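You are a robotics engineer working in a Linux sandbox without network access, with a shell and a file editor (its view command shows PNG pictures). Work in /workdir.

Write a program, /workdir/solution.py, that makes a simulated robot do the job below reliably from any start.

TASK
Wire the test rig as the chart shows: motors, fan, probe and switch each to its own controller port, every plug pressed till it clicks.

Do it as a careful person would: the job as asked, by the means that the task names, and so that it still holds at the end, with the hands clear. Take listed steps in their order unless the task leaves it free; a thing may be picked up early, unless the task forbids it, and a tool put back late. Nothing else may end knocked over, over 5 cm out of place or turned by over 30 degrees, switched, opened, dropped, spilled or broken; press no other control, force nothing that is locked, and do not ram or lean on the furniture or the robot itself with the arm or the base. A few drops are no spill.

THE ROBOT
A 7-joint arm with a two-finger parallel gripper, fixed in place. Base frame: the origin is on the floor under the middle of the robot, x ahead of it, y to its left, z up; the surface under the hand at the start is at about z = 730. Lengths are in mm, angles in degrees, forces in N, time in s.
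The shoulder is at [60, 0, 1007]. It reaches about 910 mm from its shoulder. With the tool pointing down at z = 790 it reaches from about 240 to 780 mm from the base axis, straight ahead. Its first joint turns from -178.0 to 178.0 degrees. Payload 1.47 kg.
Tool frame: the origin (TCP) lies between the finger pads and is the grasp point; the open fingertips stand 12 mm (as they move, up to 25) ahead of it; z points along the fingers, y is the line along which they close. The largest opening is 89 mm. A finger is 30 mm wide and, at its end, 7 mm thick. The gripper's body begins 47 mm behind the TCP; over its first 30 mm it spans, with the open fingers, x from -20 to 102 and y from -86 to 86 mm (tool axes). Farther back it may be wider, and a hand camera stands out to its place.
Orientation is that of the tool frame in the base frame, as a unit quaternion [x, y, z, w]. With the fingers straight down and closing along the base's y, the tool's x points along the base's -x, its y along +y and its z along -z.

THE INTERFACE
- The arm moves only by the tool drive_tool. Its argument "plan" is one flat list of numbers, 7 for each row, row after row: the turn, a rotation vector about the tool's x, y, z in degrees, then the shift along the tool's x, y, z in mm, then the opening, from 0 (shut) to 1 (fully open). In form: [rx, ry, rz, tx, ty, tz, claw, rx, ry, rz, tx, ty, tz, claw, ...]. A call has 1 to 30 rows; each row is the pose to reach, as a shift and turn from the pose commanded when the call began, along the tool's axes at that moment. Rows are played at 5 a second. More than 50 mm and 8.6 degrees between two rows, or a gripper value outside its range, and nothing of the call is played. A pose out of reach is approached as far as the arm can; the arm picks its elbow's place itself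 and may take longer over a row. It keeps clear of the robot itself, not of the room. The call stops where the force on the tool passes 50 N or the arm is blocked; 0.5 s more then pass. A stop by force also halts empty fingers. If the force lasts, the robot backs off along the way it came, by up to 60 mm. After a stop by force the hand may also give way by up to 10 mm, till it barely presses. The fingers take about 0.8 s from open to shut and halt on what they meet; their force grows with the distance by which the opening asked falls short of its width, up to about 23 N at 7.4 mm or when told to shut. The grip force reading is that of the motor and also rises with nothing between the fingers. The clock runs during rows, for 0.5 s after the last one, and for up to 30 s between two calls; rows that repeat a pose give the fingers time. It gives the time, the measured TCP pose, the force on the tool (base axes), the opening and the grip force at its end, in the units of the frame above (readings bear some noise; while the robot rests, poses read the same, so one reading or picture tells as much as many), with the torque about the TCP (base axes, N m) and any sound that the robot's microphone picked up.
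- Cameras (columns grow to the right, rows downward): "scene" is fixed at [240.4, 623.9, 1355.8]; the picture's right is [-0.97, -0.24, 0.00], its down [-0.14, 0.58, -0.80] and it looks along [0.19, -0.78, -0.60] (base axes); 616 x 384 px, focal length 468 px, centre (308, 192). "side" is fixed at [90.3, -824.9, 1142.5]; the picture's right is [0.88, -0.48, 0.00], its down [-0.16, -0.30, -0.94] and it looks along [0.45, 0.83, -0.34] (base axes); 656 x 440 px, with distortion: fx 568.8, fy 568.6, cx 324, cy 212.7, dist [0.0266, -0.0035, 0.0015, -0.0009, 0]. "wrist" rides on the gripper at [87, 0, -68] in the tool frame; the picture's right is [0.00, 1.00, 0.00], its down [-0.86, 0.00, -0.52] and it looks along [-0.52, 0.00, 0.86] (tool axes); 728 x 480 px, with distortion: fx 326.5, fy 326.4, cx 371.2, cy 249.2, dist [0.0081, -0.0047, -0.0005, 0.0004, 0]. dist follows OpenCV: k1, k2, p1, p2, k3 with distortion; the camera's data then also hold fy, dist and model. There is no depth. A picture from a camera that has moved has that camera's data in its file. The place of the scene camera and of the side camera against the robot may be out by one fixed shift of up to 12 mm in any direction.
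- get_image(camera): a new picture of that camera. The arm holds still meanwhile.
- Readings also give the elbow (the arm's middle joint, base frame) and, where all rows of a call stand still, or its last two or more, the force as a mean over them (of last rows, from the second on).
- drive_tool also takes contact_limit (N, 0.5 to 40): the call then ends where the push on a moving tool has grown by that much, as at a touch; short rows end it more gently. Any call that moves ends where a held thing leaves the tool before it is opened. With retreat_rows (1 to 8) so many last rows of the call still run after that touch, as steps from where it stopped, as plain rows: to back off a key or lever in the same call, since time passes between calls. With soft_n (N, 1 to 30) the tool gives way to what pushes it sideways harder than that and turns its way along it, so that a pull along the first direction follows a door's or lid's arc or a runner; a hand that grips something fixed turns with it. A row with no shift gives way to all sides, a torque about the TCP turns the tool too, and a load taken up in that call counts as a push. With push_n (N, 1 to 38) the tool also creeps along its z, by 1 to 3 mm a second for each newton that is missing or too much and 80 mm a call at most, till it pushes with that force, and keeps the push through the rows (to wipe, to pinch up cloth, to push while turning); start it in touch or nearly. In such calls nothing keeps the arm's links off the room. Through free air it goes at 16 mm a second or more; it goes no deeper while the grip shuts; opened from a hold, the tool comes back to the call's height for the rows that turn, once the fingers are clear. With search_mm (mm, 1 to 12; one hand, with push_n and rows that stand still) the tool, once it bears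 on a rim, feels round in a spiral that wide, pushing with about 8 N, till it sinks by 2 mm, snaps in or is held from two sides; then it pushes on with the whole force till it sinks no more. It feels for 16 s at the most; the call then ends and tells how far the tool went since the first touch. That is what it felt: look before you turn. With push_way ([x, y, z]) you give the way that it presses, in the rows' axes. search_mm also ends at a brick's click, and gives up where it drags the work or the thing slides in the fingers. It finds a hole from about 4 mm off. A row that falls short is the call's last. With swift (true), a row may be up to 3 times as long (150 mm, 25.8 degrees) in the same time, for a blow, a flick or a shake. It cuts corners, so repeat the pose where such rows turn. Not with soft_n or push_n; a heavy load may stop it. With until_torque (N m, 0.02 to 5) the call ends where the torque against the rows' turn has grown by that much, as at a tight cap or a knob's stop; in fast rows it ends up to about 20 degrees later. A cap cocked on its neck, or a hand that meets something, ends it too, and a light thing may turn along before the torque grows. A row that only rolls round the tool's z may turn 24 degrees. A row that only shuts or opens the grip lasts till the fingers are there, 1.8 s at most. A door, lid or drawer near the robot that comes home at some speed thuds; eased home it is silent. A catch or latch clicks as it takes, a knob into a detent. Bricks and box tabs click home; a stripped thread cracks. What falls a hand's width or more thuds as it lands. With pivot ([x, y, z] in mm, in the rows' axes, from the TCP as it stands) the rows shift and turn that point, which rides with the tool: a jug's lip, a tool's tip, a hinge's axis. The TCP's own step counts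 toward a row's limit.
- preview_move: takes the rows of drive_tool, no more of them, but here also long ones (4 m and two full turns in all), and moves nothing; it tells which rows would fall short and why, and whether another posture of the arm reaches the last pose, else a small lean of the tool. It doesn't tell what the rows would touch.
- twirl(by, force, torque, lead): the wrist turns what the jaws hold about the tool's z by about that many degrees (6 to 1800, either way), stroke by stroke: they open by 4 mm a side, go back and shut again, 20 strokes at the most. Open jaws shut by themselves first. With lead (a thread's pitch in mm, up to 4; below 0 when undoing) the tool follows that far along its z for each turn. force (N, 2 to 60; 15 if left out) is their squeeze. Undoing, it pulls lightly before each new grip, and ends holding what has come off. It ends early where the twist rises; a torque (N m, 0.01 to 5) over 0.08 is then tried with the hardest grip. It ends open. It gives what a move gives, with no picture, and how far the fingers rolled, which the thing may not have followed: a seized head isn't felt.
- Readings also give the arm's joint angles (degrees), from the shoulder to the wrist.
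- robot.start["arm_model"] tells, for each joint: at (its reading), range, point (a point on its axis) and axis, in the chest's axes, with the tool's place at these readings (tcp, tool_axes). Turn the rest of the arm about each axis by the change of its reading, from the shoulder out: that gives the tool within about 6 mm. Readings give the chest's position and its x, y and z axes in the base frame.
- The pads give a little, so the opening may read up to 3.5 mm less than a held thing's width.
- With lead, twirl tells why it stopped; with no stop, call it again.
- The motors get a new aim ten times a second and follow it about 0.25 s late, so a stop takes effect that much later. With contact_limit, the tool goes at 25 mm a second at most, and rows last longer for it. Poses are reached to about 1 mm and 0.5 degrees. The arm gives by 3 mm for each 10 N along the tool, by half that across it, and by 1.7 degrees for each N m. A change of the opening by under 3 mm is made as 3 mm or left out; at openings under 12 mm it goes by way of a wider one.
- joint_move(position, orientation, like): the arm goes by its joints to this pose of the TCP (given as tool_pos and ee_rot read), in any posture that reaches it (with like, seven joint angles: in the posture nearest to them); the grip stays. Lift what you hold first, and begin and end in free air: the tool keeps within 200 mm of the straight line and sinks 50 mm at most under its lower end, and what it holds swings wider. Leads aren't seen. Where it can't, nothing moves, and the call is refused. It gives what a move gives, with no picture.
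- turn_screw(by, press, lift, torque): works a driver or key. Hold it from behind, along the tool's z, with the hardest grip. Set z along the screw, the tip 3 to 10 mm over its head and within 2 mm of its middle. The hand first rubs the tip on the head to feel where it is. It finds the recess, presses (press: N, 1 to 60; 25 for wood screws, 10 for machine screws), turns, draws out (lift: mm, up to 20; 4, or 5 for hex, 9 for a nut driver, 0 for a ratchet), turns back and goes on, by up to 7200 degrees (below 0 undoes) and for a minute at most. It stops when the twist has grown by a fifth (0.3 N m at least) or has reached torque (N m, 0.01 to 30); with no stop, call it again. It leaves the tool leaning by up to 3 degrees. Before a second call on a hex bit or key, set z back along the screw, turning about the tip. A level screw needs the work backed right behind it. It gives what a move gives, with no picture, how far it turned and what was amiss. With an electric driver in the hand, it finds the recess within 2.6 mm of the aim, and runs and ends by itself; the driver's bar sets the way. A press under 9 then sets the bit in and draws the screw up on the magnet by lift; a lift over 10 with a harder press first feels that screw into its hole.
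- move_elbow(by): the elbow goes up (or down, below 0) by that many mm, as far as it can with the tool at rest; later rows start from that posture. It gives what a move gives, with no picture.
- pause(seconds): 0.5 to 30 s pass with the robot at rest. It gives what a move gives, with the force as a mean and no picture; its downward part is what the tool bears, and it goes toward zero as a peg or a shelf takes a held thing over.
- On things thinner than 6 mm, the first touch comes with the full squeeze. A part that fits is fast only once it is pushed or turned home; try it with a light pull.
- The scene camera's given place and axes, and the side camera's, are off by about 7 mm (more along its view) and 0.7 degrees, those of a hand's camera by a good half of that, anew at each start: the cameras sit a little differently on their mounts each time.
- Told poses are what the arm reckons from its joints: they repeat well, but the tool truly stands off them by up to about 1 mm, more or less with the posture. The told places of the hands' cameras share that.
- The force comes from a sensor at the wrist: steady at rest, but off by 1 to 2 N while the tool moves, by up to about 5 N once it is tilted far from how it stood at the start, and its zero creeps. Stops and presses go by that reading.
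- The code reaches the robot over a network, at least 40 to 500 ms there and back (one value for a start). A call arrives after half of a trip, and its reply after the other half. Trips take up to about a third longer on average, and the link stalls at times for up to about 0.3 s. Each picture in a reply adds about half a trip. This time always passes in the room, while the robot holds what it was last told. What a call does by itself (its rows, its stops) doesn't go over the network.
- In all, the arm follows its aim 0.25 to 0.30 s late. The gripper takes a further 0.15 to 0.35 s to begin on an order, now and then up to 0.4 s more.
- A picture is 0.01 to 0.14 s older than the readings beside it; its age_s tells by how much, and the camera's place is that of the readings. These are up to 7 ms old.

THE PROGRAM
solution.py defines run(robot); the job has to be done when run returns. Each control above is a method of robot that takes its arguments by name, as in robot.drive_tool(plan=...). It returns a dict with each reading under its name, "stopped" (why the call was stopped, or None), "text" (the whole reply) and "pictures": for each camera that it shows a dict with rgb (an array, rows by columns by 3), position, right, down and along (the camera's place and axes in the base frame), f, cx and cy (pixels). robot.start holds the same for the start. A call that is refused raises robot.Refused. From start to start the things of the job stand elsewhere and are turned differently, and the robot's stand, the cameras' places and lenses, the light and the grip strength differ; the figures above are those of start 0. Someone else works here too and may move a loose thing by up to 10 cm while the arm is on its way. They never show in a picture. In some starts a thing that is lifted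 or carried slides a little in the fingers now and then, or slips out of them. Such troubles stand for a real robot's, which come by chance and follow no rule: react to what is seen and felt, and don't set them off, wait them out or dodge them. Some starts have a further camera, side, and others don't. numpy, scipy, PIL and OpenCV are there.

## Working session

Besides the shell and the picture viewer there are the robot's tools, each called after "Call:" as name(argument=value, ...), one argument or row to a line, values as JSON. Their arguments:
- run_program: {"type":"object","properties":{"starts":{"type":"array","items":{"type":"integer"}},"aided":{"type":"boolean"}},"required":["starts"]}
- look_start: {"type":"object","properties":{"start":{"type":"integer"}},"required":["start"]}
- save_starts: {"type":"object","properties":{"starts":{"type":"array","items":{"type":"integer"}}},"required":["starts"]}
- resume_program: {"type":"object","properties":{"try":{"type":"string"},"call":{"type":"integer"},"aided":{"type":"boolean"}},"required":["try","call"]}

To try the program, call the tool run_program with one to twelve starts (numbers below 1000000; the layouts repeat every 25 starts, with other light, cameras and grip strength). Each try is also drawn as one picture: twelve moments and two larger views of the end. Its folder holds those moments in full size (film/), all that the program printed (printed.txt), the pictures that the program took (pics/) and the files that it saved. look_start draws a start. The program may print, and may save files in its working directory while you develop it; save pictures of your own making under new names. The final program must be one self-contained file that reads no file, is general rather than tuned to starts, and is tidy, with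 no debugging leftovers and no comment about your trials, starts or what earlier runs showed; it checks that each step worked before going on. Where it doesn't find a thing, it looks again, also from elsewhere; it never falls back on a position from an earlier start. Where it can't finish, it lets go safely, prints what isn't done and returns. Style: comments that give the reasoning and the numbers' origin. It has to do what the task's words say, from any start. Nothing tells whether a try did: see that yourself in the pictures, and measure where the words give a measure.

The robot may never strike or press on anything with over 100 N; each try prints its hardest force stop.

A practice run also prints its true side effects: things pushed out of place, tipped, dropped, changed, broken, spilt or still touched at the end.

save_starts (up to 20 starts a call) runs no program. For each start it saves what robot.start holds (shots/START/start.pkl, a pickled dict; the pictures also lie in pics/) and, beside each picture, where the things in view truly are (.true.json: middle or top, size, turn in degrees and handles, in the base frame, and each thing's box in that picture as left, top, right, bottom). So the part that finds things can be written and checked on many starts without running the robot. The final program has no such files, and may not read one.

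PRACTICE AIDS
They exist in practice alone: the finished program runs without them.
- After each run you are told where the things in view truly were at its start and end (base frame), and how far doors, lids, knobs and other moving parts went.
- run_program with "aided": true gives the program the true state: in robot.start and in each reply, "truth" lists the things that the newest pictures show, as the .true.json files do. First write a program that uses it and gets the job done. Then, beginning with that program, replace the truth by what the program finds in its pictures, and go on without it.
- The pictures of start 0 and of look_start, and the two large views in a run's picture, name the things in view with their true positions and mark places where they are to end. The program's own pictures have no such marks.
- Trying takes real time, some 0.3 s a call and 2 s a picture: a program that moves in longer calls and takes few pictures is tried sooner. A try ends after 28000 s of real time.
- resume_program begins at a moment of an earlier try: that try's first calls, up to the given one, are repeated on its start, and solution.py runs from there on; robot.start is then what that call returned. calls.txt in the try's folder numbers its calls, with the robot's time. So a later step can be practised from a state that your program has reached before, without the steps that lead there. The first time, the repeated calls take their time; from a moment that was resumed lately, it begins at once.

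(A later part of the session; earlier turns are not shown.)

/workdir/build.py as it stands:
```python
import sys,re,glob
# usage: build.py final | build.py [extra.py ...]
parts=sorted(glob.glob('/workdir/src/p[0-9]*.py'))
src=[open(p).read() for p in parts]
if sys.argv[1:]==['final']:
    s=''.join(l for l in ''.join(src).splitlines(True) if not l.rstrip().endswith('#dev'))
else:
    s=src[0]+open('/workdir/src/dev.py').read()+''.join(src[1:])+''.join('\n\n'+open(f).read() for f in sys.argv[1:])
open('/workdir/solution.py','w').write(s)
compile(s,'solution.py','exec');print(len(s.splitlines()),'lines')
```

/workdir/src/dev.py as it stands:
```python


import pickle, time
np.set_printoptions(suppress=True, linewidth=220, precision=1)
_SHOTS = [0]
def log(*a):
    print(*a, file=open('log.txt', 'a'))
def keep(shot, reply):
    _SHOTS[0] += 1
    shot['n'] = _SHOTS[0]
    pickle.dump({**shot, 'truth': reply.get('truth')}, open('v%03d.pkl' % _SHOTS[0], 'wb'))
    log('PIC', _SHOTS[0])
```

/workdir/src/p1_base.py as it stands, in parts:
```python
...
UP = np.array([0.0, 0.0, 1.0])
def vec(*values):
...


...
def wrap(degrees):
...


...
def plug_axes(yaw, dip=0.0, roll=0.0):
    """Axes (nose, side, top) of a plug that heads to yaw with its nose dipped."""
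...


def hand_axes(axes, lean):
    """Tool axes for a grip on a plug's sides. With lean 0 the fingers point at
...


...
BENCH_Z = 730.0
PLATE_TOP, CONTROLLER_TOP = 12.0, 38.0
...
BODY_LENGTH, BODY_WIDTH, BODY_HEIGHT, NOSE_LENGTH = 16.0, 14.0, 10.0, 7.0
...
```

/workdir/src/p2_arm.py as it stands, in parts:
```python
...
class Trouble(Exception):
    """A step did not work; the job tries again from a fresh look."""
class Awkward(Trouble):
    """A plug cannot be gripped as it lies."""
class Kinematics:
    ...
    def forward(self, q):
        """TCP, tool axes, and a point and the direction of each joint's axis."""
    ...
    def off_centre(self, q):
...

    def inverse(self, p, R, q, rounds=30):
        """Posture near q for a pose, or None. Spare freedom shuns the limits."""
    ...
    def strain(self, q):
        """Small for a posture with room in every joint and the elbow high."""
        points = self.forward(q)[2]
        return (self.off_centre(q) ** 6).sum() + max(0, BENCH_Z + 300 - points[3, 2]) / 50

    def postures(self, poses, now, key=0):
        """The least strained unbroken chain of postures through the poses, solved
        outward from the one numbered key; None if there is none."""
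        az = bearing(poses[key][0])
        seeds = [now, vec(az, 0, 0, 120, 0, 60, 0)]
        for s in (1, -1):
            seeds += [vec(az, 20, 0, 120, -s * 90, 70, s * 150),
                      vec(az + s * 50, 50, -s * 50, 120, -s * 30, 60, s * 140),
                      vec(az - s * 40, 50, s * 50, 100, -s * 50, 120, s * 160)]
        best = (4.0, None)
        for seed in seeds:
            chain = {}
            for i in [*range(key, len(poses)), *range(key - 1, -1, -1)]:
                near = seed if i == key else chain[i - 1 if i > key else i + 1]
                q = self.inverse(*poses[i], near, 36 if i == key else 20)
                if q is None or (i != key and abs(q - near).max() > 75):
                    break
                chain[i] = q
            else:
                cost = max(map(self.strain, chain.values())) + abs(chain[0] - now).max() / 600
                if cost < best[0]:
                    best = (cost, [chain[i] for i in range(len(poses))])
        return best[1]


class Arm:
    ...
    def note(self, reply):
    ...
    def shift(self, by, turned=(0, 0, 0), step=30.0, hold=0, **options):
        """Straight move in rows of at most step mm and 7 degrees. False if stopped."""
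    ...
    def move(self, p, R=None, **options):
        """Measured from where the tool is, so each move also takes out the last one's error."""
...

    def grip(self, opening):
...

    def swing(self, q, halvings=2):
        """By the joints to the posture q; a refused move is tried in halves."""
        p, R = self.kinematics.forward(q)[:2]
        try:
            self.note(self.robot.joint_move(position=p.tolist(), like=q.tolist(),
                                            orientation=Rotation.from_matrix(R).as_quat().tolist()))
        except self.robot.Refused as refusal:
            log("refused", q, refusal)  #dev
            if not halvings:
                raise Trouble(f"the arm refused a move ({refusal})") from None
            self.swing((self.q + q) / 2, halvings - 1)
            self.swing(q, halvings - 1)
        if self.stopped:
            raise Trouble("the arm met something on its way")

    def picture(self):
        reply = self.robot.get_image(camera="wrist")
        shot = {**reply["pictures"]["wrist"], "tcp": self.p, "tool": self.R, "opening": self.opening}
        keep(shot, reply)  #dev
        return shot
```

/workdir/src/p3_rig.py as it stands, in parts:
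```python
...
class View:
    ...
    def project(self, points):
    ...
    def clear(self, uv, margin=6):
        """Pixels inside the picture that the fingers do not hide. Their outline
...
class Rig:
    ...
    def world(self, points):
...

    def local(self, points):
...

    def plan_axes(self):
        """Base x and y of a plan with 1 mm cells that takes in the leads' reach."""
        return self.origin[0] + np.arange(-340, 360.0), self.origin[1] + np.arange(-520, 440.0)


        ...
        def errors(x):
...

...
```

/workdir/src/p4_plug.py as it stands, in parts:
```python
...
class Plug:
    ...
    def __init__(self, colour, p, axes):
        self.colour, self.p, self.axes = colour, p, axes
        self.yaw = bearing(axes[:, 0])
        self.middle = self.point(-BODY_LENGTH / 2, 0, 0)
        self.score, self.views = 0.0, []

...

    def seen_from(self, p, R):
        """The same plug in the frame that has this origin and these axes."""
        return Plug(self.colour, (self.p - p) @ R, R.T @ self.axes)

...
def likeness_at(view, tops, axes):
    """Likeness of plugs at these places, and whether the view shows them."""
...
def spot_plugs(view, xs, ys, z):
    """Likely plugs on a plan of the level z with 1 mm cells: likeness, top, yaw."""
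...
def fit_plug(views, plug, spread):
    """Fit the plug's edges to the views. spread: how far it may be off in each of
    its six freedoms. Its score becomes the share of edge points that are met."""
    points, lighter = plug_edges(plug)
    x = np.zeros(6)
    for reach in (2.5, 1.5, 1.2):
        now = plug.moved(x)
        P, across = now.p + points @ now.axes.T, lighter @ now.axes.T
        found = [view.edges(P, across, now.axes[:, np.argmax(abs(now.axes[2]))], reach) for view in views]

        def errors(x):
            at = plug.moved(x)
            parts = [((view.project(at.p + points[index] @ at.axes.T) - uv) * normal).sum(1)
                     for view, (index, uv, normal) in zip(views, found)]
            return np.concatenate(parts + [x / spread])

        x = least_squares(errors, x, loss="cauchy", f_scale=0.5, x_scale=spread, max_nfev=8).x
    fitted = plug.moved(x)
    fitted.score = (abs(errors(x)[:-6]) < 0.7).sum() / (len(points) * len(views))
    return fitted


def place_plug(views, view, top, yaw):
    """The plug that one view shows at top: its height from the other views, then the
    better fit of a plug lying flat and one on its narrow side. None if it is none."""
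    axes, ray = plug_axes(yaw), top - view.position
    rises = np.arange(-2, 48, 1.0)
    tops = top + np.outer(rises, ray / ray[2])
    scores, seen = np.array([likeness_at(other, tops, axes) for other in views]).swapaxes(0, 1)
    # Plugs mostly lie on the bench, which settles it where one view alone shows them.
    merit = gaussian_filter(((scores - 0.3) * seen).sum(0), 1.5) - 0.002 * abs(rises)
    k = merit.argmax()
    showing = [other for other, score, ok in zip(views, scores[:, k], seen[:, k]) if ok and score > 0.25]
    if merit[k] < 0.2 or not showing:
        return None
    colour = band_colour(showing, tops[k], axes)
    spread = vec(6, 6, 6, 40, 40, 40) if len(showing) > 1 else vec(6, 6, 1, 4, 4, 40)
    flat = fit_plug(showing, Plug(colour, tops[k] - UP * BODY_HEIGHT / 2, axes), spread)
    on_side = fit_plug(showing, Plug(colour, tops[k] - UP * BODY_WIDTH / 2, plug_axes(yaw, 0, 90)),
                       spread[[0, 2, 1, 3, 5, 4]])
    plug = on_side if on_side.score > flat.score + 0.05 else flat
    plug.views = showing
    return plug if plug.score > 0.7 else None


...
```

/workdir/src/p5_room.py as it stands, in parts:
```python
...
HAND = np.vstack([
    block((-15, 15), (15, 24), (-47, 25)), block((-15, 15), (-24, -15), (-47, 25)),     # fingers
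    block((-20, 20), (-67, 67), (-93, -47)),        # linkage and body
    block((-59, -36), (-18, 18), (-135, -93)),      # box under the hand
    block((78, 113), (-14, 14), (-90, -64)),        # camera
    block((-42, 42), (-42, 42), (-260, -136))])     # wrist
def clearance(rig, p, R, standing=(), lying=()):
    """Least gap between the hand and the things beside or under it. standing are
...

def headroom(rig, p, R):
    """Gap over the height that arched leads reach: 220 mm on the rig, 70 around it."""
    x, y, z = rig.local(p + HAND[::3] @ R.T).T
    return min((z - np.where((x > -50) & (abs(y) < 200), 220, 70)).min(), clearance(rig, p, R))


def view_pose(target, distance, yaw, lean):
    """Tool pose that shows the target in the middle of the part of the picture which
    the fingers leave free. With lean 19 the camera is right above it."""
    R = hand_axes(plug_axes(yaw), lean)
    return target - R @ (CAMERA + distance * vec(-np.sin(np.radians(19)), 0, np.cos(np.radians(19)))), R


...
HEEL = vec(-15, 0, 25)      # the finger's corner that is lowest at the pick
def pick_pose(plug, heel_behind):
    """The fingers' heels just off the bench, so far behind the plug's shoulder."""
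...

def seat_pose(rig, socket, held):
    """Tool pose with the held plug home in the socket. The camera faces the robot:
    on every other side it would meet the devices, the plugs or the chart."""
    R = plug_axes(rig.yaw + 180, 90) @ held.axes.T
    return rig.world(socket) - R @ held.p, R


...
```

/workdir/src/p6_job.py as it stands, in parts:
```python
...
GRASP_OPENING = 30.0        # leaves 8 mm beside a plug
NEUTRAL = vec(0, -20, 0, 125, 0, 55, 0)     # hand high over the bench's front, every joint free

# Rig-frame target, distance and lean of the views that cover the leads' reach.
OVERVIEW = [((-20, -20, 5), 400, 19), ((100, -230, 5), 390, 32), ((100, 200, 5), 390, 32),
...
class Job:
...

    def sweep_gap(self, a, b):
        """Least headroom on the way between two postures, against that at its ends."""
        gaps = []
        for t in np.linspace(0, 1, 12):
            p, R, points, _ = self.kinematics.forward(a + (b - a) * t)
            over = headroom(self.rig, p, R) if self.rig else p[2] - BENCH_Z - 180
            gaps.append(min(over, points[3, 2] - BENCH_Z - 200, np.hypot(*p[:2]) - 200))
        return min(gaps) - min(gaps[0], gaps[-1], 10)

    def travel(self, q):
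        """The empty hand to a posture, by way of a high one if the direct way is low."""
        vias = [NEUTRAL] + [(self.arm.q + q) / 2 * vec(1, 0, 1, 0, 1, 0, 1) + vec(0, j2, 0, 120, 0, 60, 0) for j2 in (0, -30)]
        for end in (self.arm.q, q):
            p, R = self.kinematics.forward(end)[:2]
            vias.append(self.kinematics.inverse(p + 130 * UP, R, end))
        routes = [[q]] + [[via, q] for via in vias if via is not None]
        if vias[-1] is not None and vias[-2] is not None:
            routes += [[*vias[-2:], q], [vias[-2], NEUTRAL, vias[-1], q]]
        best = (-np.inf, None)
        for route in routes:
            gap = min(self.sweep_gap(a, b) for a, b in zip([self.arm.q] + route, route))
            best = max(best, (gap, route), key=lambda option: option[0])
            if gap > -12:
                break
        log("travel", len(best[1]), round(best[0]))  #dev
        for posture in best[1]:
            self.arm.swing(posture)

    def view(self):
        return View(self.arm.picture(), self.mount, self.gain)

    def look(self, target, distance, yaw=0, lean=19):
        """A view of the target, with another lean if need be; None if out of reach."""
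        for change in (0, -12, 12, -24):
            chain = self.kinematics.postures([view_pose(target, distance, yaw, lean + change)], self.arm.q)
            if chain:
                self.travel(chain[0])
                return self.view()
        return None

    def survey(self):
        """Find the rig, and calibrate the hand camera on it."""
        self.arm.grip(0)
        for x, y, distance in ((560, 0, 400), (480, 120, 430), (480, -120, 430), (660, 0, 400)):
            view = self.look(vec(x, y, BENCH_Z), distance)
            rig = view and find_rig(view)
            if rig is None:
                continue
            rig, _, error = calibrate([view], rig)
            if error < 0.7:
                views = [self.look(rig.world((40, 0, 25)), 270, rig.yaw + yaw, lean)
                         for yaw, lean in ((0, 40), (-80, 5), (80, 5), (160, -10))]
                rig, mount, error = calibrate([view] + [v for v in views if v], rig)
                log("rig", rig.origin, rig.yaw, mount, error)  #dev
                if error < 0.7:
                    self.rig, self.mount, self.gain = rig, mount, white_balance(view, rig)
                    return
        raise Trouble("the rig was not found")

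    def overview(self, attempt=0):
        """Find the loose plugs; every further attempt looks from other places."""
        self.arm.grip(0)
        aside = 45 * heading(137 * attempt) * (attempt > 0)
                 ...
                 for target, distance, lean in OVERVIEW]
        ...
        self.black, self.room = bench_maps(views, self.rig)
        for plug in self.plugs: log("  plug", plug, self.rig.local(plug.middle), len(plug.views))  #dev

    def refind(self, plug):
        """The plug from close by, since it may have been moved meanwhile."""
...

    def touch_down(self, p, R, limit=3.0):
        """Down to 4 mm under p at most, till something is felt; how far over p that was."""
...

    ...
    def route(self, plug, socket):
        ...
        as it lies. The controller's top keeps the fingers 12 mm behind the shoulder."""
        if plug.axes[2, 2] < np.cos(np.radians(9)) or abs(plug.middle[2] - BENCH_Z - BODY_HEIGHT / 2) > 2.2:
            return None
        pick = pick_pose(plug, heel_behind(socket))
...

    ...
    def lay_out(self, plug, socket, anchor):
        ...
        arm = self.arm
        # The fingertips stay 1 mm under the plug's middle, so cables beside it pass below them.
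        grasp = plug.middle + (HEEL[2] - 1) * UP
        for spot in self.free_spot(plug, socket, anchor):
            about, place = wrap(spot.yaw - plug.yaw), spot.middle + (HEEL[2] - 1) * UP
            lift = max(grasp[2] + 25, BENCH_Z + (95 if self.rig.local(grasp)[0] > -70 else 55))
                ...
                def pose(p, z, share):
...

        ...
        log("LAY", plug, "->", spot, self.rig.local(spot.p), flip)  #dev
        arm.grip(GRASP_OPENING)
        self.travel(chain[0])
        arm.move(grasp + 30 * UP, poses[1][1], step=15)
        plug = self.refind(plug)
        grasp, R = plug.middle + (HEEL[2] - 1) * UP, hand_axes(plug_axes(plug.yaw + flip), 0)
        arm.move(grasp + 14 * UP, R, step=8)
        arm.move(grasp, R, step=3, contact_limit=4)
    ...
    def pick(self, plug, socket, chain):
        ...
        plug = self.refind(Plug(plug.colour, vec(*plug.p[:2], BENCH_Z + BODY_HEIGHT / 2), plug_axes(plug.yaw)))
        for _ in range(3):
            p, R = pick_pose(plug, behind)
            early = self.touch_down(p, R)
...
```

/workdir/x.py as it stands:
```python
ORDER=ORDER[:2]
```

View /workdir/runs/015_start4/film.png

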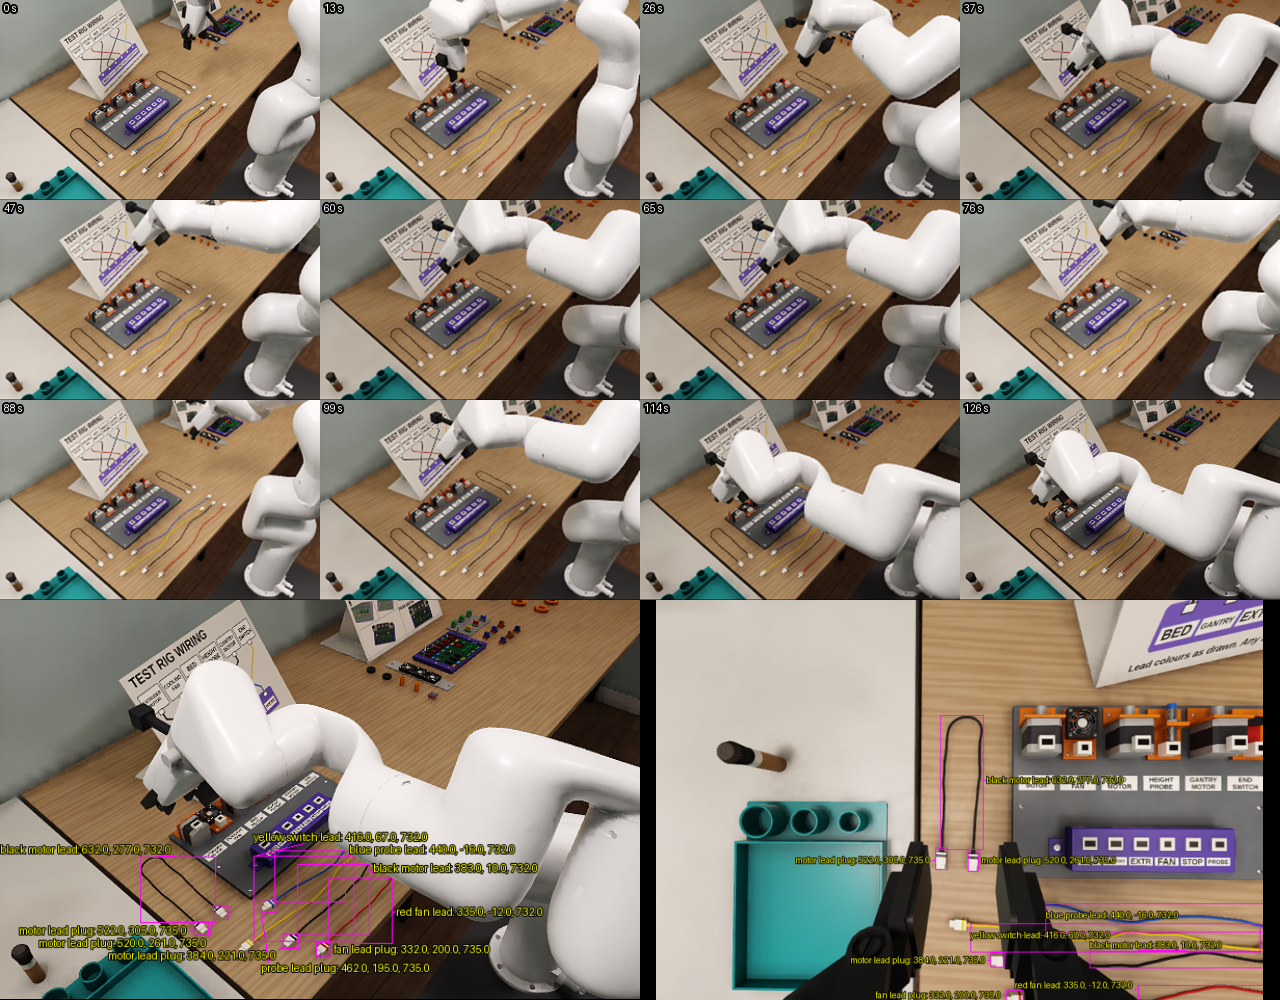

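```bash
cd /workdir && cat > ed.py <<'EOF'
def sub(f,a,b,n=1):
    p='/workdir/src/'+f+'.py'
    import glob; p=glob.glob('/workdir/src/'+f+'*.py')[0]
    s=open(p).read(); assert s.count(a)>=1,(f,a[:60]); assert n==0 or s.count(a)==n,(f,a[:60],s.count(a))
    open(p,'w').write(s.replace(a,b))
def between(f,a,b,new):
    import glob; p=glob.glob('/workdir/src/'+f+'*.py')[0]
    s=open(p).read(); i=s.index(a); j=s.index(b,i) if b else len(s)
    open(p,'w').write(s[:i]+new+s[j:])
EOF
python - <<'EOF'
from ed import *
between('p2','    def swing(','    def picture(','''    def swing(self, q):
        """By the joints to the posture q. A refused move is made in halves, and a
        short piece in a straight line, which ends near that posture too."""
        p, R = self.kinematics.forward(q)[:2]
        try:
            self.note(self.robot.joint_move(position=p.tolist(), like=q.tolist(),
                                            orientation=Rotation.from_matrix(R).as_quat().tolist()))
        except self.robot.Refused:
            log("refused", q)  #dev
            start, pieces = self.q, int(abs(q - self.q).max() / 35) + 1
            for k in range(1, pieces + 1):
                self.move(*self.kinematics.forward(start + (q - start) * k / pieces)[:2], step=20)
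                if self.stopped:
                    break
        if self.stopped:
            raise Trouble("the arm met something on its way")

''')
sub('p2','''A refused move is made in halves, and a
        short piece in a straight line, which ends near that posture too.''','''If that is refused, the tool follows
        the same way in straight pieces, which ends near that posture too.''')
sub('p2','''        """Small for a posture with room in every joint and the elbow high."""
        points = self.forward(q)[2]
        return (self.off_centre(q) ** 6).sum() + max(0, BENCH_Z + 300 - points[3, 2]) / 50''','''        """Small for a posture with room in every joint and the elbow high and in line."""
        elbow = self.forward(q)[2][3]
        return (self.off_centre(q) ** 6).sum() + (q[2] / 150) ** 2 + max(0, BENCH_Z + 300 - elbow[2]) / 50''')
sub('p2','best = (4.0, None)','best = (4.5, None)')
sub('p3','''    def plan_axes(self):''','''    def support(self, points):
        """Height of the bench, plate or controller under these points."""
        x, y, _ = np.moveaxis(self.local(points), -1, 0)
        return BENCH_Z + np.select([(abs(x + 7) < 26) & (abs(y) < 100), (abs(x - 65) < 115) & (abs(y) < 172)],
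                                   [CONTROLLER_TOP, PLATE_TOP])

    def plan_axes(self):''')
between('p4','def place_plug(','    k = merit.argmax()','''def place_plug(views, view, top, yaw, rig):
    """The plug that one view shows at top: its height from the other views, then the
    better fit of a plug lying flat and one on its narrow side. None if it is none."""
    axes, ray = plug_axes(yaw), top - view.position
    tops = top + np.outer(BENCH_Z + np.arange(8.0, 60) - top[2], ray / ray[2])
    scores, seen = np.array([likeness_at(other, tops, axes) for other in views]).swapaxes(0, 1)
    # Where one view alone shows the plug, it is taken to lie on what is under it.
    afloat = abs(tops[:, 2] - BODY_HEIGHT - rig.support(tops))
    merit = gaussian_filter(((scores - 0.3) * seen).sum(0), 1.5) - np.minimum(0.03 * afloat, 0.3)
''')
sub('p4','place_plug(views, view, top, yaw)\n            if plug','place_plug(views, view, top, yaw, rig)\n            if plug')
sub('p4','''    fitted.score = (abs(errors(x)[:-6]) < 0.7).sum() / (len(points) * len(views))
''','''    visible = sum(view.clear(view.project(P), 4).sum() for view in views)
    fitted.score = (abs(errors(x)[:-6]) < 0.7).sum() / max(visible, 12)
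''')
sub('p4','''    plug.views = showing
''','''    plug.views = len(showing)
''')
sub('p4','self.score, self.views = 0.0, []','self.score, self.views = 0.0, 0')
sub('p6',', len(plug.views))',', plug.views)')
between('p5','def headroom(','def view_pose(','''def headroom(rig, p, R):
    """Margin for quick moves: 50 mm from anything solid. The leads arch up to 220 mm
    over the rig, but they yield, so that counts less."""
    x, y, z = rig.local(p + HAND[::3] @ R.T).T
    return min((z - 220 * ((x > -50) & (abs(y) < 200))).min() / 3, clearance(rig, p, R) - 50)


''')
between('p6','    def sweep_gap(','    def view(self)','''    def sweep_gap(self, a, b):
        """Least margin of the hand, the elbow and the robot's own foot on the way
        between two postures, unless that at an end is as small."""
        gaps = []
        for t in np.linspace(0, 1, 12):
            p, R, points, _ = self.kinematics.forward(a + (b - a) * t)
            over = headroom(self.rig, p, R) if self.rig else p[2] - BENCH_Z - 180
            gaps.append(min(over, points[3, 2] - BENCH_Z - 200, np.hypot(*p[:2]) - 200))
        return min(gaps) - min(gaps[0], gaps[-1], 0)

    def routes(self, goal):
        """Ways to a posture, the simplest first."""
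        def raised(q, by):
            p, R = self.kinematics.forward(q)[:2]
            higher = self.kinematics.inverse(p + by * UP, R, q)
            return q if higher is None else higher

        yield [goal]
        for by in (120, 220):
            a, b = raised(self.arm.q, by), raised(goal, by)
            # With the upper arm upright, the elbow changes sides without the hand dipping.
            upright = (a + b) / 2 * vec(1, 0, 1, 0, 1, 0, 1) + vec(0, -10, 0, 120, 0, 60, 0)
            for vias in ([b], [a], [upright], [NEUTRAL], [a, b], [NEUTRAL, b], [a, NEUTRAL], [a, upright, b], [a, NEUTRAL, b]):
                yield vias + [goal]

    def travel(self, goal):
        """The empty hand to a posture, high enough over everything."""
        best = (-np.inf, None)
        for route in self.routes(goal):
            gap = min(self.sweep_gap(a, b) for a, b in zip([self.arm.q] + route, route))
            if gap > best[0]:
                best = (gap, route)
            if gap > -8:
                break
        log("travel", len(best[1]), round(best[0]))  #dev
        for q in best[1]:
            self.arm.swing(q)

''')
sub('p6','''                views = [self.look(rig.world((40, 0, 25)), 270, rig.yaw + yaw, lean)
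                         for yaw, lean in ((0, 40), (-80, 5), (80, 5), (160, -10))]
''','''                views = [self.look(rig.world(target), distance, rig.yaw + yaw, lean)
                         for target, distance, yaw, lean in CALIBRATION]
''')
sub('p6','# Rig-frame target, distance and lean of the views that cover','''# Rig-frame target, distance, yaw and lean of the views that calibrate the camera:
# two far apart for its turn, three from around for its shift.
CALIBRATION = [((60, 190, 5), 340, 0, 28), ((60, -190, 5), 340, 0, 28), ((40, 0, 25), 270, -80, 5),
               ((40, 0, 25), 270, 80, 5), ((40, 0, 25), 270, 160, -10)]

# Rig-frame target, distance and lean of the views that cover''')
between('p6','    def refind(','    def touch_down(','''    def refind(self, plug, views):
        """The plug in close views, since it may have been moved meanwhile."""
        xs, ys = (c + np.arange(-55, 55.0) for c in plug.p[:2])
        for _, top, yaw in sorted(spot_plugs(views[-1], xs, ys, plug.p[2] + 5), key=lambda spot: -spot[0])[:5]:
            found = place_plug(views, views[-1], top, yaw, self.rig) if abs(wrap(yaw - plug.yaw)) < 30 else None
            if found and found.colour == plug.colour and np.linalg.norm(found.p - plug.p) < 16:
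                log("  refind", found, found.views, (found.p - plug.p) @ plug.axes)  #dev
                return found
        raise Trouble(f"the {plug.colour} plug is no longer where it was")

    def approach(self, plug, posture, pose, height):
        """Come down to so high over the plug's grasp pose. Two pictures on the way
        tell how it lies; they are from one posture, whose error they share."""
        self.arm.grip(GRASP_OPENING)
        self.travel(posture)
        views = [self.view()]
        p, R = pose(self.refind(plug, views))
        self.arm.move(p + height * UP, R, step=15)
        return self.refind(plug, views + [self.view()])

''')
sub('p6','''        if plug.axes[2, 2] < np.cos(np.radians(9)) or abs(plug.middle[2] - BENCH_Z - BODY_HEIGHT / 2) > 2.2:
''','''        if not plug.lies_flat(14, 3.5):
''')
sub('p4','''    def seen_from(''','''    def lies_flat(self, degrees, mm):
        return self.axes[2, 2] > np.cos(np.radians(degrees)) and abs(self.middle[2] - BENCH_Z - BODY_HEIGHT / 2) < mm

    def seen_from(''')
sub('p6','''        arm.grip(GRASP_OPENING)
        self.travel(chain[0])
        arm.move(grasp + 30 * UP, poses[1][1], step=15)
        plug = self.refind(plug)
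        grasp, R = plug.middle + (HEEL[2] - 1) * UP, hand_axes(plug_axes(plug.yaw + flip), 0)
''','''        plug = self.approach(plug, chain[0], lambda found: top_pose(found, flip), 35)
        grasp, R = top_pose(plug, flip)
''')
sub('p6','''        # The fingertips stay 1 mm under the plug's middle, so cables beside it pass below them.
        grasp = plug.middle + (HEEL[2] - 1) * UP
''','''        grasp = top_pose(plug, 0)[0]
''')
sub('p6','spot.middle + (HEEL[2] - 1) * UP','top_pose(spot, 0)[0]')
sub('p5','def seat_pose(','''def top_pose(plug, flip):
    """A grip from straight above. The fingertips end 1 mm under the plug's middle,
    so that cables beside it pass below them."""
    return plug.middle + (HEEL[2] - 1) * UP, hand_axes(plug_axes(plug.yaw + flip), 0)


def seat_pose(''')
between('p6','''        arm.grip(GRASP_OPENING)
        self.travel(chain[0])
        p, R = pick_pose''','        for _ in range(3):\n            p, R = pick_pose','''        plug = self.approach(plug, chain[0], lambda found: pick_pose(found, behind), 18)
        if not plug.lies_flat(7, 2):
            raise Awkward(f"the {plug.colour} plug does not lie flat")
''')
EOF
cat > lg.sh <<'EOF'
#!/bin/bash
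# usage: lg.sh RUN [pattern] : brief log of every start of a run
for d in /workdir/runs/$1_start*; do echo "== $(basename $d)"; grep -E "${2:-^(rig|LAY|PICK|SEATED|TROUBLE|refused|travel . -[0-9][0-9]|  grip)}" $d/log.txt | uniq | cut -c1-${3:-150} | head -${4:-40}; done
EOF
chmod +x lg.sh; python build.py x.py
```

```text
1206 lines
```

Call:
run_program(
  starts=[2,4,8,11],
)

```text
start 2: the program ran to its end; ended at 400 s after 215 calls; force stops 0; side effects: none; picture: runs/016_start2/film.png
truly, at the start (base frame, mm): black motor lead middle [786.0, 298.0, 732.0]; motor lead plug middle [678.0, 335.0, 735.0], turned -98.0 degrees; motor lead plug middle [673.0, 292.0, 735.0], turned -98.0 degrees; red fan lead middle [366.0, 23.0, 732.0]; fan lead plug middle [367.0, 235.0, 735.0], turned 180.0 degrees; fan lead plug middle [365.0, -188.0, 735.0], turned 0.0 degrees; black motor lead middle [485.0, 23.0, 733.0]; motor lead plug middle [443.0, 230.0, 735.0], turned -171.0 degrees; motor lead plug middle [528.0, -184.0, 735.0], turned 12.0 degrees; blue probe lead middle [497.0, 142.0, 732.0]; probe lead plug middle [463.0, 348.0, 735.0], turned -176.0 degrees; probe lead plug middle [503.0, -63.0, 735.0], turned -14.0 degrees; black motor lead middle [752.0, -156.0, 732.0]; motor lead plug middle [652.0, -129.0, 735.0], turned -98.0 degrees; motor lead plug middle [646.0, -173.0, 735.0], turned -98.0 degrees; yellow switch lead middle [473.0, 162.0, 733.0]
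truly, at the end (base frame, mm): black motor lead middle [786.0, 298.0, 732.0]; motor lead plug middle [678.0, 335.0, 735.0], turned -98.0 degrees; motor lead plug middle [673.0, 292.0, 735.0], turned -98.0 degrees; red fan lead middle [366.0, 23.0, 732.0]; fan lead plug middle [367.0, 235.0, 735.0], turned 180.0 degrees; fan lead plug middle [365.0, -188.0, 735.0], turned 0.0 degrees; black motor lead middle [489.0, 24.0, 733.0]; motor lead plug middle [442.0, 231.0, 735.0], turned -165.0 degrees; motor lead plug middle [528.0, -184.0, 735.0], turned 12.0 degrees; blue probe lead middle [568.0, 31.0, 765.0]; probe lead plug middle [598.0, 5.0, 778.0], turned -90.0 degrees; probe lead plug middle [506.0, -66.0, 739.0], turned -6.0 degrees; black motor lead middle [752.0, -156.0, 732.0]; motor lead plug middle [652.0, -129.0, 735.0], turned -98.0 degrees; motor lead plug middle [646.0, -173.0, 735.0], turned -98.0 degrees; yellow switch lead middle [520.0, 145.0, 734.0]
Stopped: gave up. Not wired: height probe, cooling fan.
1 ['snap']

start 4: the program ran to its end; ended at 501 s after 253 calls; force stops 0; side effects: none; picture: runs/016_start4/film.png
truly, at the start (base frame, mm): black motor lead middle [632.0, 277.0, 732.0]; motor lead plug middle [522.0, 305.0, 735.0], turned -93.0 degrees; motor lead plug middle [520.0, 261.0, 735.0], turned -93.0 degrees; red fan lead middle [335.0, -12.0, 732.0]; fan lead plug middle [332.0, 200.0, 735.0], turned -179.0 degrees; fan lead plug middle [339.0, -223.0, 735.0], turned 1.0 degrees; black motor lead middle [383.0, 10.0, 732.0]; motor lead plug middle [384.0, 221.0, 735.0], turned 180.0 degrees; motor lead plug middle [382.0, -202.0, 735.0], turned 0.0 degrees; blue probe lead middle [440.0,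 -16.0, 732.0]; probe lead plug middle [462.0, 195.0, 735.0], turned 174.0 degrees; probe lead plug middle [418.0, -226.0, 735.0], turned -6.0 degrees; black motor lead middle [621.0, -215.0, 732.0]; motor lead plug middle [510.0, -193.0, 735.0], turned -90.0 degrees; motor lead plug middle [510.0, -237.0, 735.0], turned -90.0 degrees; yellow switch lead middle [416.0, 67.0, 732.0]
truly, at the end (base frame, mm): black motor lead middle [632.0, 277.0, 732.0]; motor lead plug middle [522.0, 305.0, 735.0], turned -93.0 degrees; motor lead plug middle [520.0, 261.0, 735.0], turned -93.0 degrees; red fan lead middle [335.0, -12.0, 732.0]; fan lead plug middle [332.0, 200.0, 735.0], turned -179.0 degrees; fan lead plug middle [339.0, -223.0, 735.0], turned 1.0 degrees; black motor lead middle [383.0, 10.0, 732.0]; motor lead plug middle [384.0, 221.0, 735.0], turned 180.0 degrees; motor lead plug middle [382.0, -202.0, 735.0], turned 0.0 degrees; blue probe lead middle [512.0, -93.0, 772.0]; probe lead plug middle [548.0, -45.0, 779.0], turned -90.0 degrees; probe lead plug middle [428.0, -256.0, 737.0], turned 158.0 degrees; black motor lead middle [621.0, -215.0, 732.0]; motor lead plug middle [510.0, -193.0, 735.0], turned -90.0 degrees; motor lead plug middle [510.0, -237.0, 735.0], turned -90.0 degrees; yellow switch lead middle [416.0, 67.0, 732.0]
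Stopped: gave up. Not wired: height probe, cooling fan.
1 ['snap']

start 8: the program ran to its end; ended at 392 s after 210 calls; force stops 0; side effects: none; picture: runs/016_start8/film.png
truly, at the start (base frame, mm): black motor lead middle [652.0, 152.0, 732.0]; motor lead plug middle [541.0, 175.0, 735.0], turned -91.0 degrees; motor lead plug middle [540.0, 131.0, 735.0], turned -91.0 degrees; red fan lead middle [358.0, -174.0, 734.0]; fan lead plug middle [414.0, 4.0, 738.0], turned 131.0 degrees; fan lead plug middle [377.0, -377.0, 735.0], turned 2.0 degrees; black motor lead middle [310.0, -7.0, 733.0]; motor lead plug middle [294.0, 203.0, 735.0], turned -178.0 degrees; motor lead plug middle [302.0, -214.0, 735.0], turned -13.0 degrees; blue probe lead middle [413.0, -24.0, 732.0]; probe lead plug middle [414.0, 188.0, 735.0], turned 180.0 degrees; probe lead plug middle [412.0, -235.0, 735.0], turned 0.0 degrees; black motor lead middle [636.0, -337.0, 732.0]; motor lead plug middle [523.0, -326.0, 735.0], turned -84.0 degrees; motor lead plug middle [528.0, -370.0, 735.0], turned -84.0 degrees; yellow switch lead middle [356.0, -128.0, 733.0]
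truly, at the end (base frame, mm): black motor lead middle [652.0, 152.0, 732.0]; motor lead plug middle [541.0, 175.0, 735.0], turned -91.0 degrees; motor lead plug middle [540.0, 131.0, 735.0], turned -91.0 degrees; red fan lead middle [358.0, -174.0, 734.0]; fan lead plug middle [414.0, 4.0, 738.0], turned 131.0 degrees; fan lead plug middle [377.0, -377.0, 735.0], turned 2.0 degrees; black motor lead middle [310.0, -7.0, 733.0]; motor lead plug middle [294.0, 203.0, 735.0], turned -178.0 degrees; motor lead plug middle [302.0, -214.0, 735.0], turned -13.0 degrees; blue probe lead middle [398.0, -20.0, 735.0]; probe lead plug middle [333.0, 178.0, 736.0], turned -150.0 degrees; probe lead plug middle [412.0, -228.0, 735.0], turned -1.0 degrees; black motor lead middle [636.0, -337.0, 732.0]; motor lead plug middle [523.0, -326.0, 735.0], turned -84.0 degrees; motor lead plug middle [528.0, -370.0, 735.0], turned -84.0 degrees; yellow switch lead middle [356.0, -128.0, 733.0]
Stopped: gave up. Not wired: height probe, cooling fan.
0 []

start 11: the program ran to its end; ended at 395 s after 229 calls; force stops 0; side effects: none; picture: runs/016_start11/film.png
truly, at the start (base frame, mm): black motor lead middle [572.0, 252.0, 732.0]; motor lead plug middle [469.0, 300.0, 735.0], turned -103.0 degrees; motor lead plug middle [459.0, 257.0, 735.0], turned -103.0 degrees; red fan lead middle [353.0, -65.0, 732.0]; fan lead plug middle [344.0, 147.0, 735.0], turned -175.0 degrees; fan lead plug middle [356.0, -276.0, 735.0], turned 1.0 degrees; black motor lead middle [304.0, 66.0, 732.0]; motor lead plug middle [287.0, 278.0, 735.0], turned -175.0 degrees; motor lead plug middle [327.0, -145.0, 735.0], turned 8.0 degrees; blue probe lead middle [420.0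, 19.0, 732.0]; probe lead plug middle [420.0, 231.0, 735.0], turned -180.0 degrees; probe lead plug middle [420.0, -192.0, 735.0], turned 0.0 degrees; black motor lead middle [706.0, -201.0, 732.0]; motor lead plug middle [603.0, -168.0, 735.0], turned -95.0 degrees; motor lead plug middle [599.0, -211.0, 735.0], turned -95.0 degrees; yellow switch lead middle [330.0, -18.0, 735.0]
truly, at the end (base frame, mm): black motor lead middle [572.0, 252.0, 732.0]; motor lead plug middle [469.0, 300.0, 735.0], turned -103.0 degrees; motor lead plug middle [459.0, 257.0, 735.0], turned -103.0 degrees; red fan lead middle [352.0, -65.0, 732.0]; fan lead plug middle [344.0, 147.0, 735.0], turned -177.0 degrees; fan lead plug middle [356.0, -276.0, 735.0], turned 1.0 degrees; black motor lead middle [304.0, 66.0, 732.0]; motor lead plug middle [287.0, 278.0, 735.0], turned -175.0 degrees; motor lead plug middle [327.0, -145.0, 735.0], turned 8.0 degrees; blue probe lead middle [407.0, -15.0, 732.0]; probe lead plug middle [362.0, -28.0, 735.0], turned 15.0 degrees; probe lead plug middle [414.0, -186.0, 735.0], turned -5.0 degrees; black motor lead middle [706.0, -201.0, 732.0]; motor lead plug middle [603.0, -168.0, 735.0], turned -95.0 degrees; motor lead plug middle [599.0, -211.0, 735.0], turned -95.0 degrees; yellow switch lead middle [330.0, -18.0, 735.0]
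Stopped: gave up. Not wired: height probe, cooling fan.
0 []
```

```bash
cd /workdir && ./lg.sh 016 '^(rig|LAY|PICK|SEATED|TROUBLE|refused|travel . -[0-9][0-9])' 130 24
```

```text
== 016_start11
rig [497.4  34.8 730. ] 0.04648827175770476 [ 1.4  0.4  5.3  0.   0.2 -0.1] 0.2677508468716795
refused [-62.6 -61.7  42.9 140.7  48.4  77.3 -38.1]
LAY <blue [418.7 229.5 734.8] yaw 90 up [-0.04, 0.05, 1.0] s 1.00> -> <blue [330.5 277.4 735. ] yaw 115 up [0.0, 0.0, 1.0] s 0.00>
PICK <blue [329.9 277.  735.1] yaw 115 up [-0.03, 0.01, 1.0] s 0.95> (0, -80, 40)
TROUBLE the blue plug does not lie flat
refused [-53.8 -67.5  39.2 144.5  46.1  79.9 -32.5]
LAY <blue [330.  277.  735.7] yaw 115 up [-0.03, 0.0, 1.0] s 0.95> -> <blue [387.3 301.8 735. ] yaw 91 up [0.0, 0.0, 1.0] s 0.00> 
PICK <blue [386.9 301.6 733.6] yaw 90 up [-0.02, -0.0, 1.0] s 0.99> (0, -80, 40)
TROUBLE the blue plug does not lie flat
refused [-44.6 -45.1  29.4 142.5  30.3  62.6 -30. ]
LAY <blue [387.  301.3 734.6] yaw 90 up [-0.02, -0.0, 1.0] s 0.94> -> <blue [330.1 302.3 735. ] yaw 112 up [0.0, 0.0, 1.0] s 0.00>
PICK <blue [329.4 302.4 733.8] yaw 110 up [-0.02, -0.0, 1.0] s 0.91> (0, -80, 40)
TROUBLE the fingers did not shut on the blue plug's sides
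refused [-30.7 -38.9  31.7 139.3  23.7  57.4 -11.6]
LAY <blue [329.  302.9 734.8] yaw 113 up [-0.02, 0.03, 1.0] s 0.94> -> <blue [368.1 -32.3 735. ] yaw -95 up [0.0, 0.0, 1.0] s 0.00
PICK <blue [361.8 -29.  735.2] yaw -75 up [-0.03, -0.03, 1.0] s 0.97> (0, -80, 40)
travel 3 -15
refused [ 136.    80.3 -119.6  147.8   -0.    65.4   69.8]
refused [132.5  56.  -85.5 158.3  -6.3  47.7 113.6]
TROUBLE something lies under the fingers beside the blue plug
== 016_start2
rig [599.3  84.8 730. ] -0.052941782895311755 [-5.6  0.6  1.2 -0.1  0.4  0.1] 0.18987848894871973
PICK <blue [463.8 347.3 734.8] yaw 94 up [-0.03, -0.02, 1.0] s 1.00> (0, -80, 40)
TROUBLE the blue plug does not lie flat
LAY <blue [463.6 347.7 733.8] yaw 94 up [-0.03, -0.0, 1.0] s 1.00> -> <blue [394.  328.3 735. ] yaw 123 up [0.0, 0.0, 1.0] s 0.00>
PICK <blue [395.  330.2 735.2] yaw 127 up [-0.04, 0.02, 1.0] s 1.00> (0, -80, 40)
SEATED (0, -80, 40) (0, 0) [ 0.4  0.4 -0.6]
TROUBLE the plug was not seen
LAY <blue [505.  -63.5 741.9] yaw -90 up [-0.01, 1.0, 0.0] s 0.92> -> <blue [ 454.  -183.7  735. ] yaw -128 up [0.0, 0.0, 1.0] s 0
TROUBLE the blue plug is no longer where it was
LAY <blue [504.3 -64.1 739.9] yaw -90 up [-0.0, 1.0, 0.0] s 0.97> -> <blue [ 454.  -183.7  735. ] yaw -128 up [0.0, 0.0, 1.0] s 0.
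TROUBLE the blue plug is no longer where it was
TROUBLE the plug was not seen
== 016_start4
rig [548.3  35.1 730. ] 0.03512736367713026 [ 1.6 -0.5  1.  -0.2 -0.3 -0. ] 0.12983855247110576
LAY <blue [462.5 194.2 734.4] yaw 84 up [-0.03, -0.02, 1.0] s 1.00> -> <blue [341.9 252.9 735. ] yaw 118 up [0.0, 0.0, 1.0] s 0.00
PICK <blue [342.3 253.4 735. ] yaw 116 up [-0.03, -0.0, 1.0] s 1.00> (0, -80, 40)
travel 3 -18
SEATED (0, -80, 40) (0, 0) [0.6 0.5 0.3]
PICK <blue [ 435.4 -187.4  737.3] yaw -105 up [-0.04, -0.18, 0.98] s 0.88> (122, -28, 34)
TROUBLE got no good grip on the blue plug
travel 2 -13
LAY <blue [ 437.2 -177.9  738.3] yaw -102 up [-0.05, -0.07, 1.0] s 1.00> -> <blue [ 422.5 -258.1  735. ] yaw -121 up [0.0, 0.0, 1.
LAY <blue [ 424.7 -255.3  737. ] yaw -113 up [-0.03, -0.26, 0.97] s 0.90> -> <blue [ 463.8 -259.   735. ] yaw -132 up [0.0, 0.0, 1
TROUBLE the blue plug is no longer where it was
LAY <blue [ 424.8 -254.7  738.4] yaw -113 up [-0.02, -0.27, 0.96] s 0.87> -> <blue [ 463.8 -259.   735. ] yaw -132 up [0.0, 0.0, 1
TROUBLE the blue plug is no longer where it was
PICK <blue [ 424.9 -255.5  737. ] yaw -113 up [-0.03, -0.23, 0.97] s 0.87> (122, -28, 34)
TROUBLE the blue plug does not lie flat
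LAY <blue [ 424.8 -255.1  737.2] yaw -113 up [-0.03, -0.2, 0.98] s 0.88> -> <blue [ 463.8 -259.   735. ] yaw -132 up [0.0, 0.0, 1.
TROUBLE the fingers missed the blue plug
LAY <blue [ 428.1 -255.6  737.3] yaw -112 up [-0.03, -0.27, 0.96] s 0.95> -> <blue [ 463.8 -259.   735. ] yaw -132 up [0.0, 0.0, 1
TROUBLE the blue plug is no longer where it was
LAY <blue [ 427.4 -256.3  735.5] yaw -110 up [-0.04, -0.23, 0.97] s 0.90> -> <blue [ 463.8 -259.   735. ] yaw -132 up [0.0, 0.0, 1
TROUBLE the blue plug is no longer where it was
== 016_start8
rig [497.9 -63.8 730. ] -0.01785748130924558 [ 0.1 -1.8 -1.3 -0.  -0.2  0.5] 0.3488622665912094
refused [-46.7 -58.   58.5 143.3  57.8  50.2 -20.2]
refused [-40.4 -72.4  43.  155.7  45.5  79.7 -24.4]
PICK <blue [413.6 188.3 734.1] yaw 89 up [-0.02, -0.01, 1.0] s 0.94> (0, -80, 40)
TROUBLE got no good grip on the blue plug
refused [-46.7 -58.   58.5 143.3  57.8  50.2 -20.2]
refused [-40.4 -72.4  43.  155.7  45.5  79.7 -24.4]
LAY <blue [412.3 187.9 735.2] yaw 89 up [-0.02, 0.01, 1.0] s 0.95> -> <blue [332.  179.4 735. ] yaw 120 up [0.0, 0.0, 1.0] s 0.00>
TROUBLE the blue plug is no longer where it was
refused [-37.4 -60.8  56.6 145.9  53.6  50.8 -11.8]
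refused [-30.  -77.5  41.3 157.8  43.5  82.8 -15.5]
LAY <blue [412.1 188.4 733.6] yaw 89 up [-0.01, 0.01, 1.0] s 0.96> -> <blue [332.  179.4 735. ] yaw 120 up [0.0, 0.0, 1.0] s 0.00>
refused [-41.1 -49.6  21.4 146.8  26.5  64.8 -32.4]
refused [-37.4 -60.8  56.6 145.9  53.6  50.8 -11.8]
refused [-30.  -77.5  41.3 157.8  43.5  82.8 -15.5]
PICK <blue [332.7 178.5 736.3] yaw 120 up [-0.14, 0.01, 0.99] s 0.91> (0, -80, 40)
TROUBLE the blue plug does not lie flat
refused [-51.4 -58.8  56.  145.2  60.8  52.3 -28.9]
refused [-45.2 -69.7  39.4 157.1  42.8  77.5 -31.7]
LAY <blue [332.6 179.1 736.1] yaw 120 up [-0.14, -0.0, 0.99] s 0.87> -> <blue [369.8 203.5 735. ] yaw 103 up [0.0, 0.0, 1.0] s 0.0
TROUBLE the blue plug is no longer where it was
refused [-51.4 -58.8  56.  145.2  60.8  52.3 -28.9]
refused [-45.2 -69.7  39.4 157.1  42.8  77.5 -31.7]
LAY <blue [332.2 178.8 735.1] yaw 120 up [-0.14, -0.01, 0.99] s 0.87> -> <blue [369.8 203.5 735. ] yaw 103 up [0.0, 0.0, 1.0] s 0.
```

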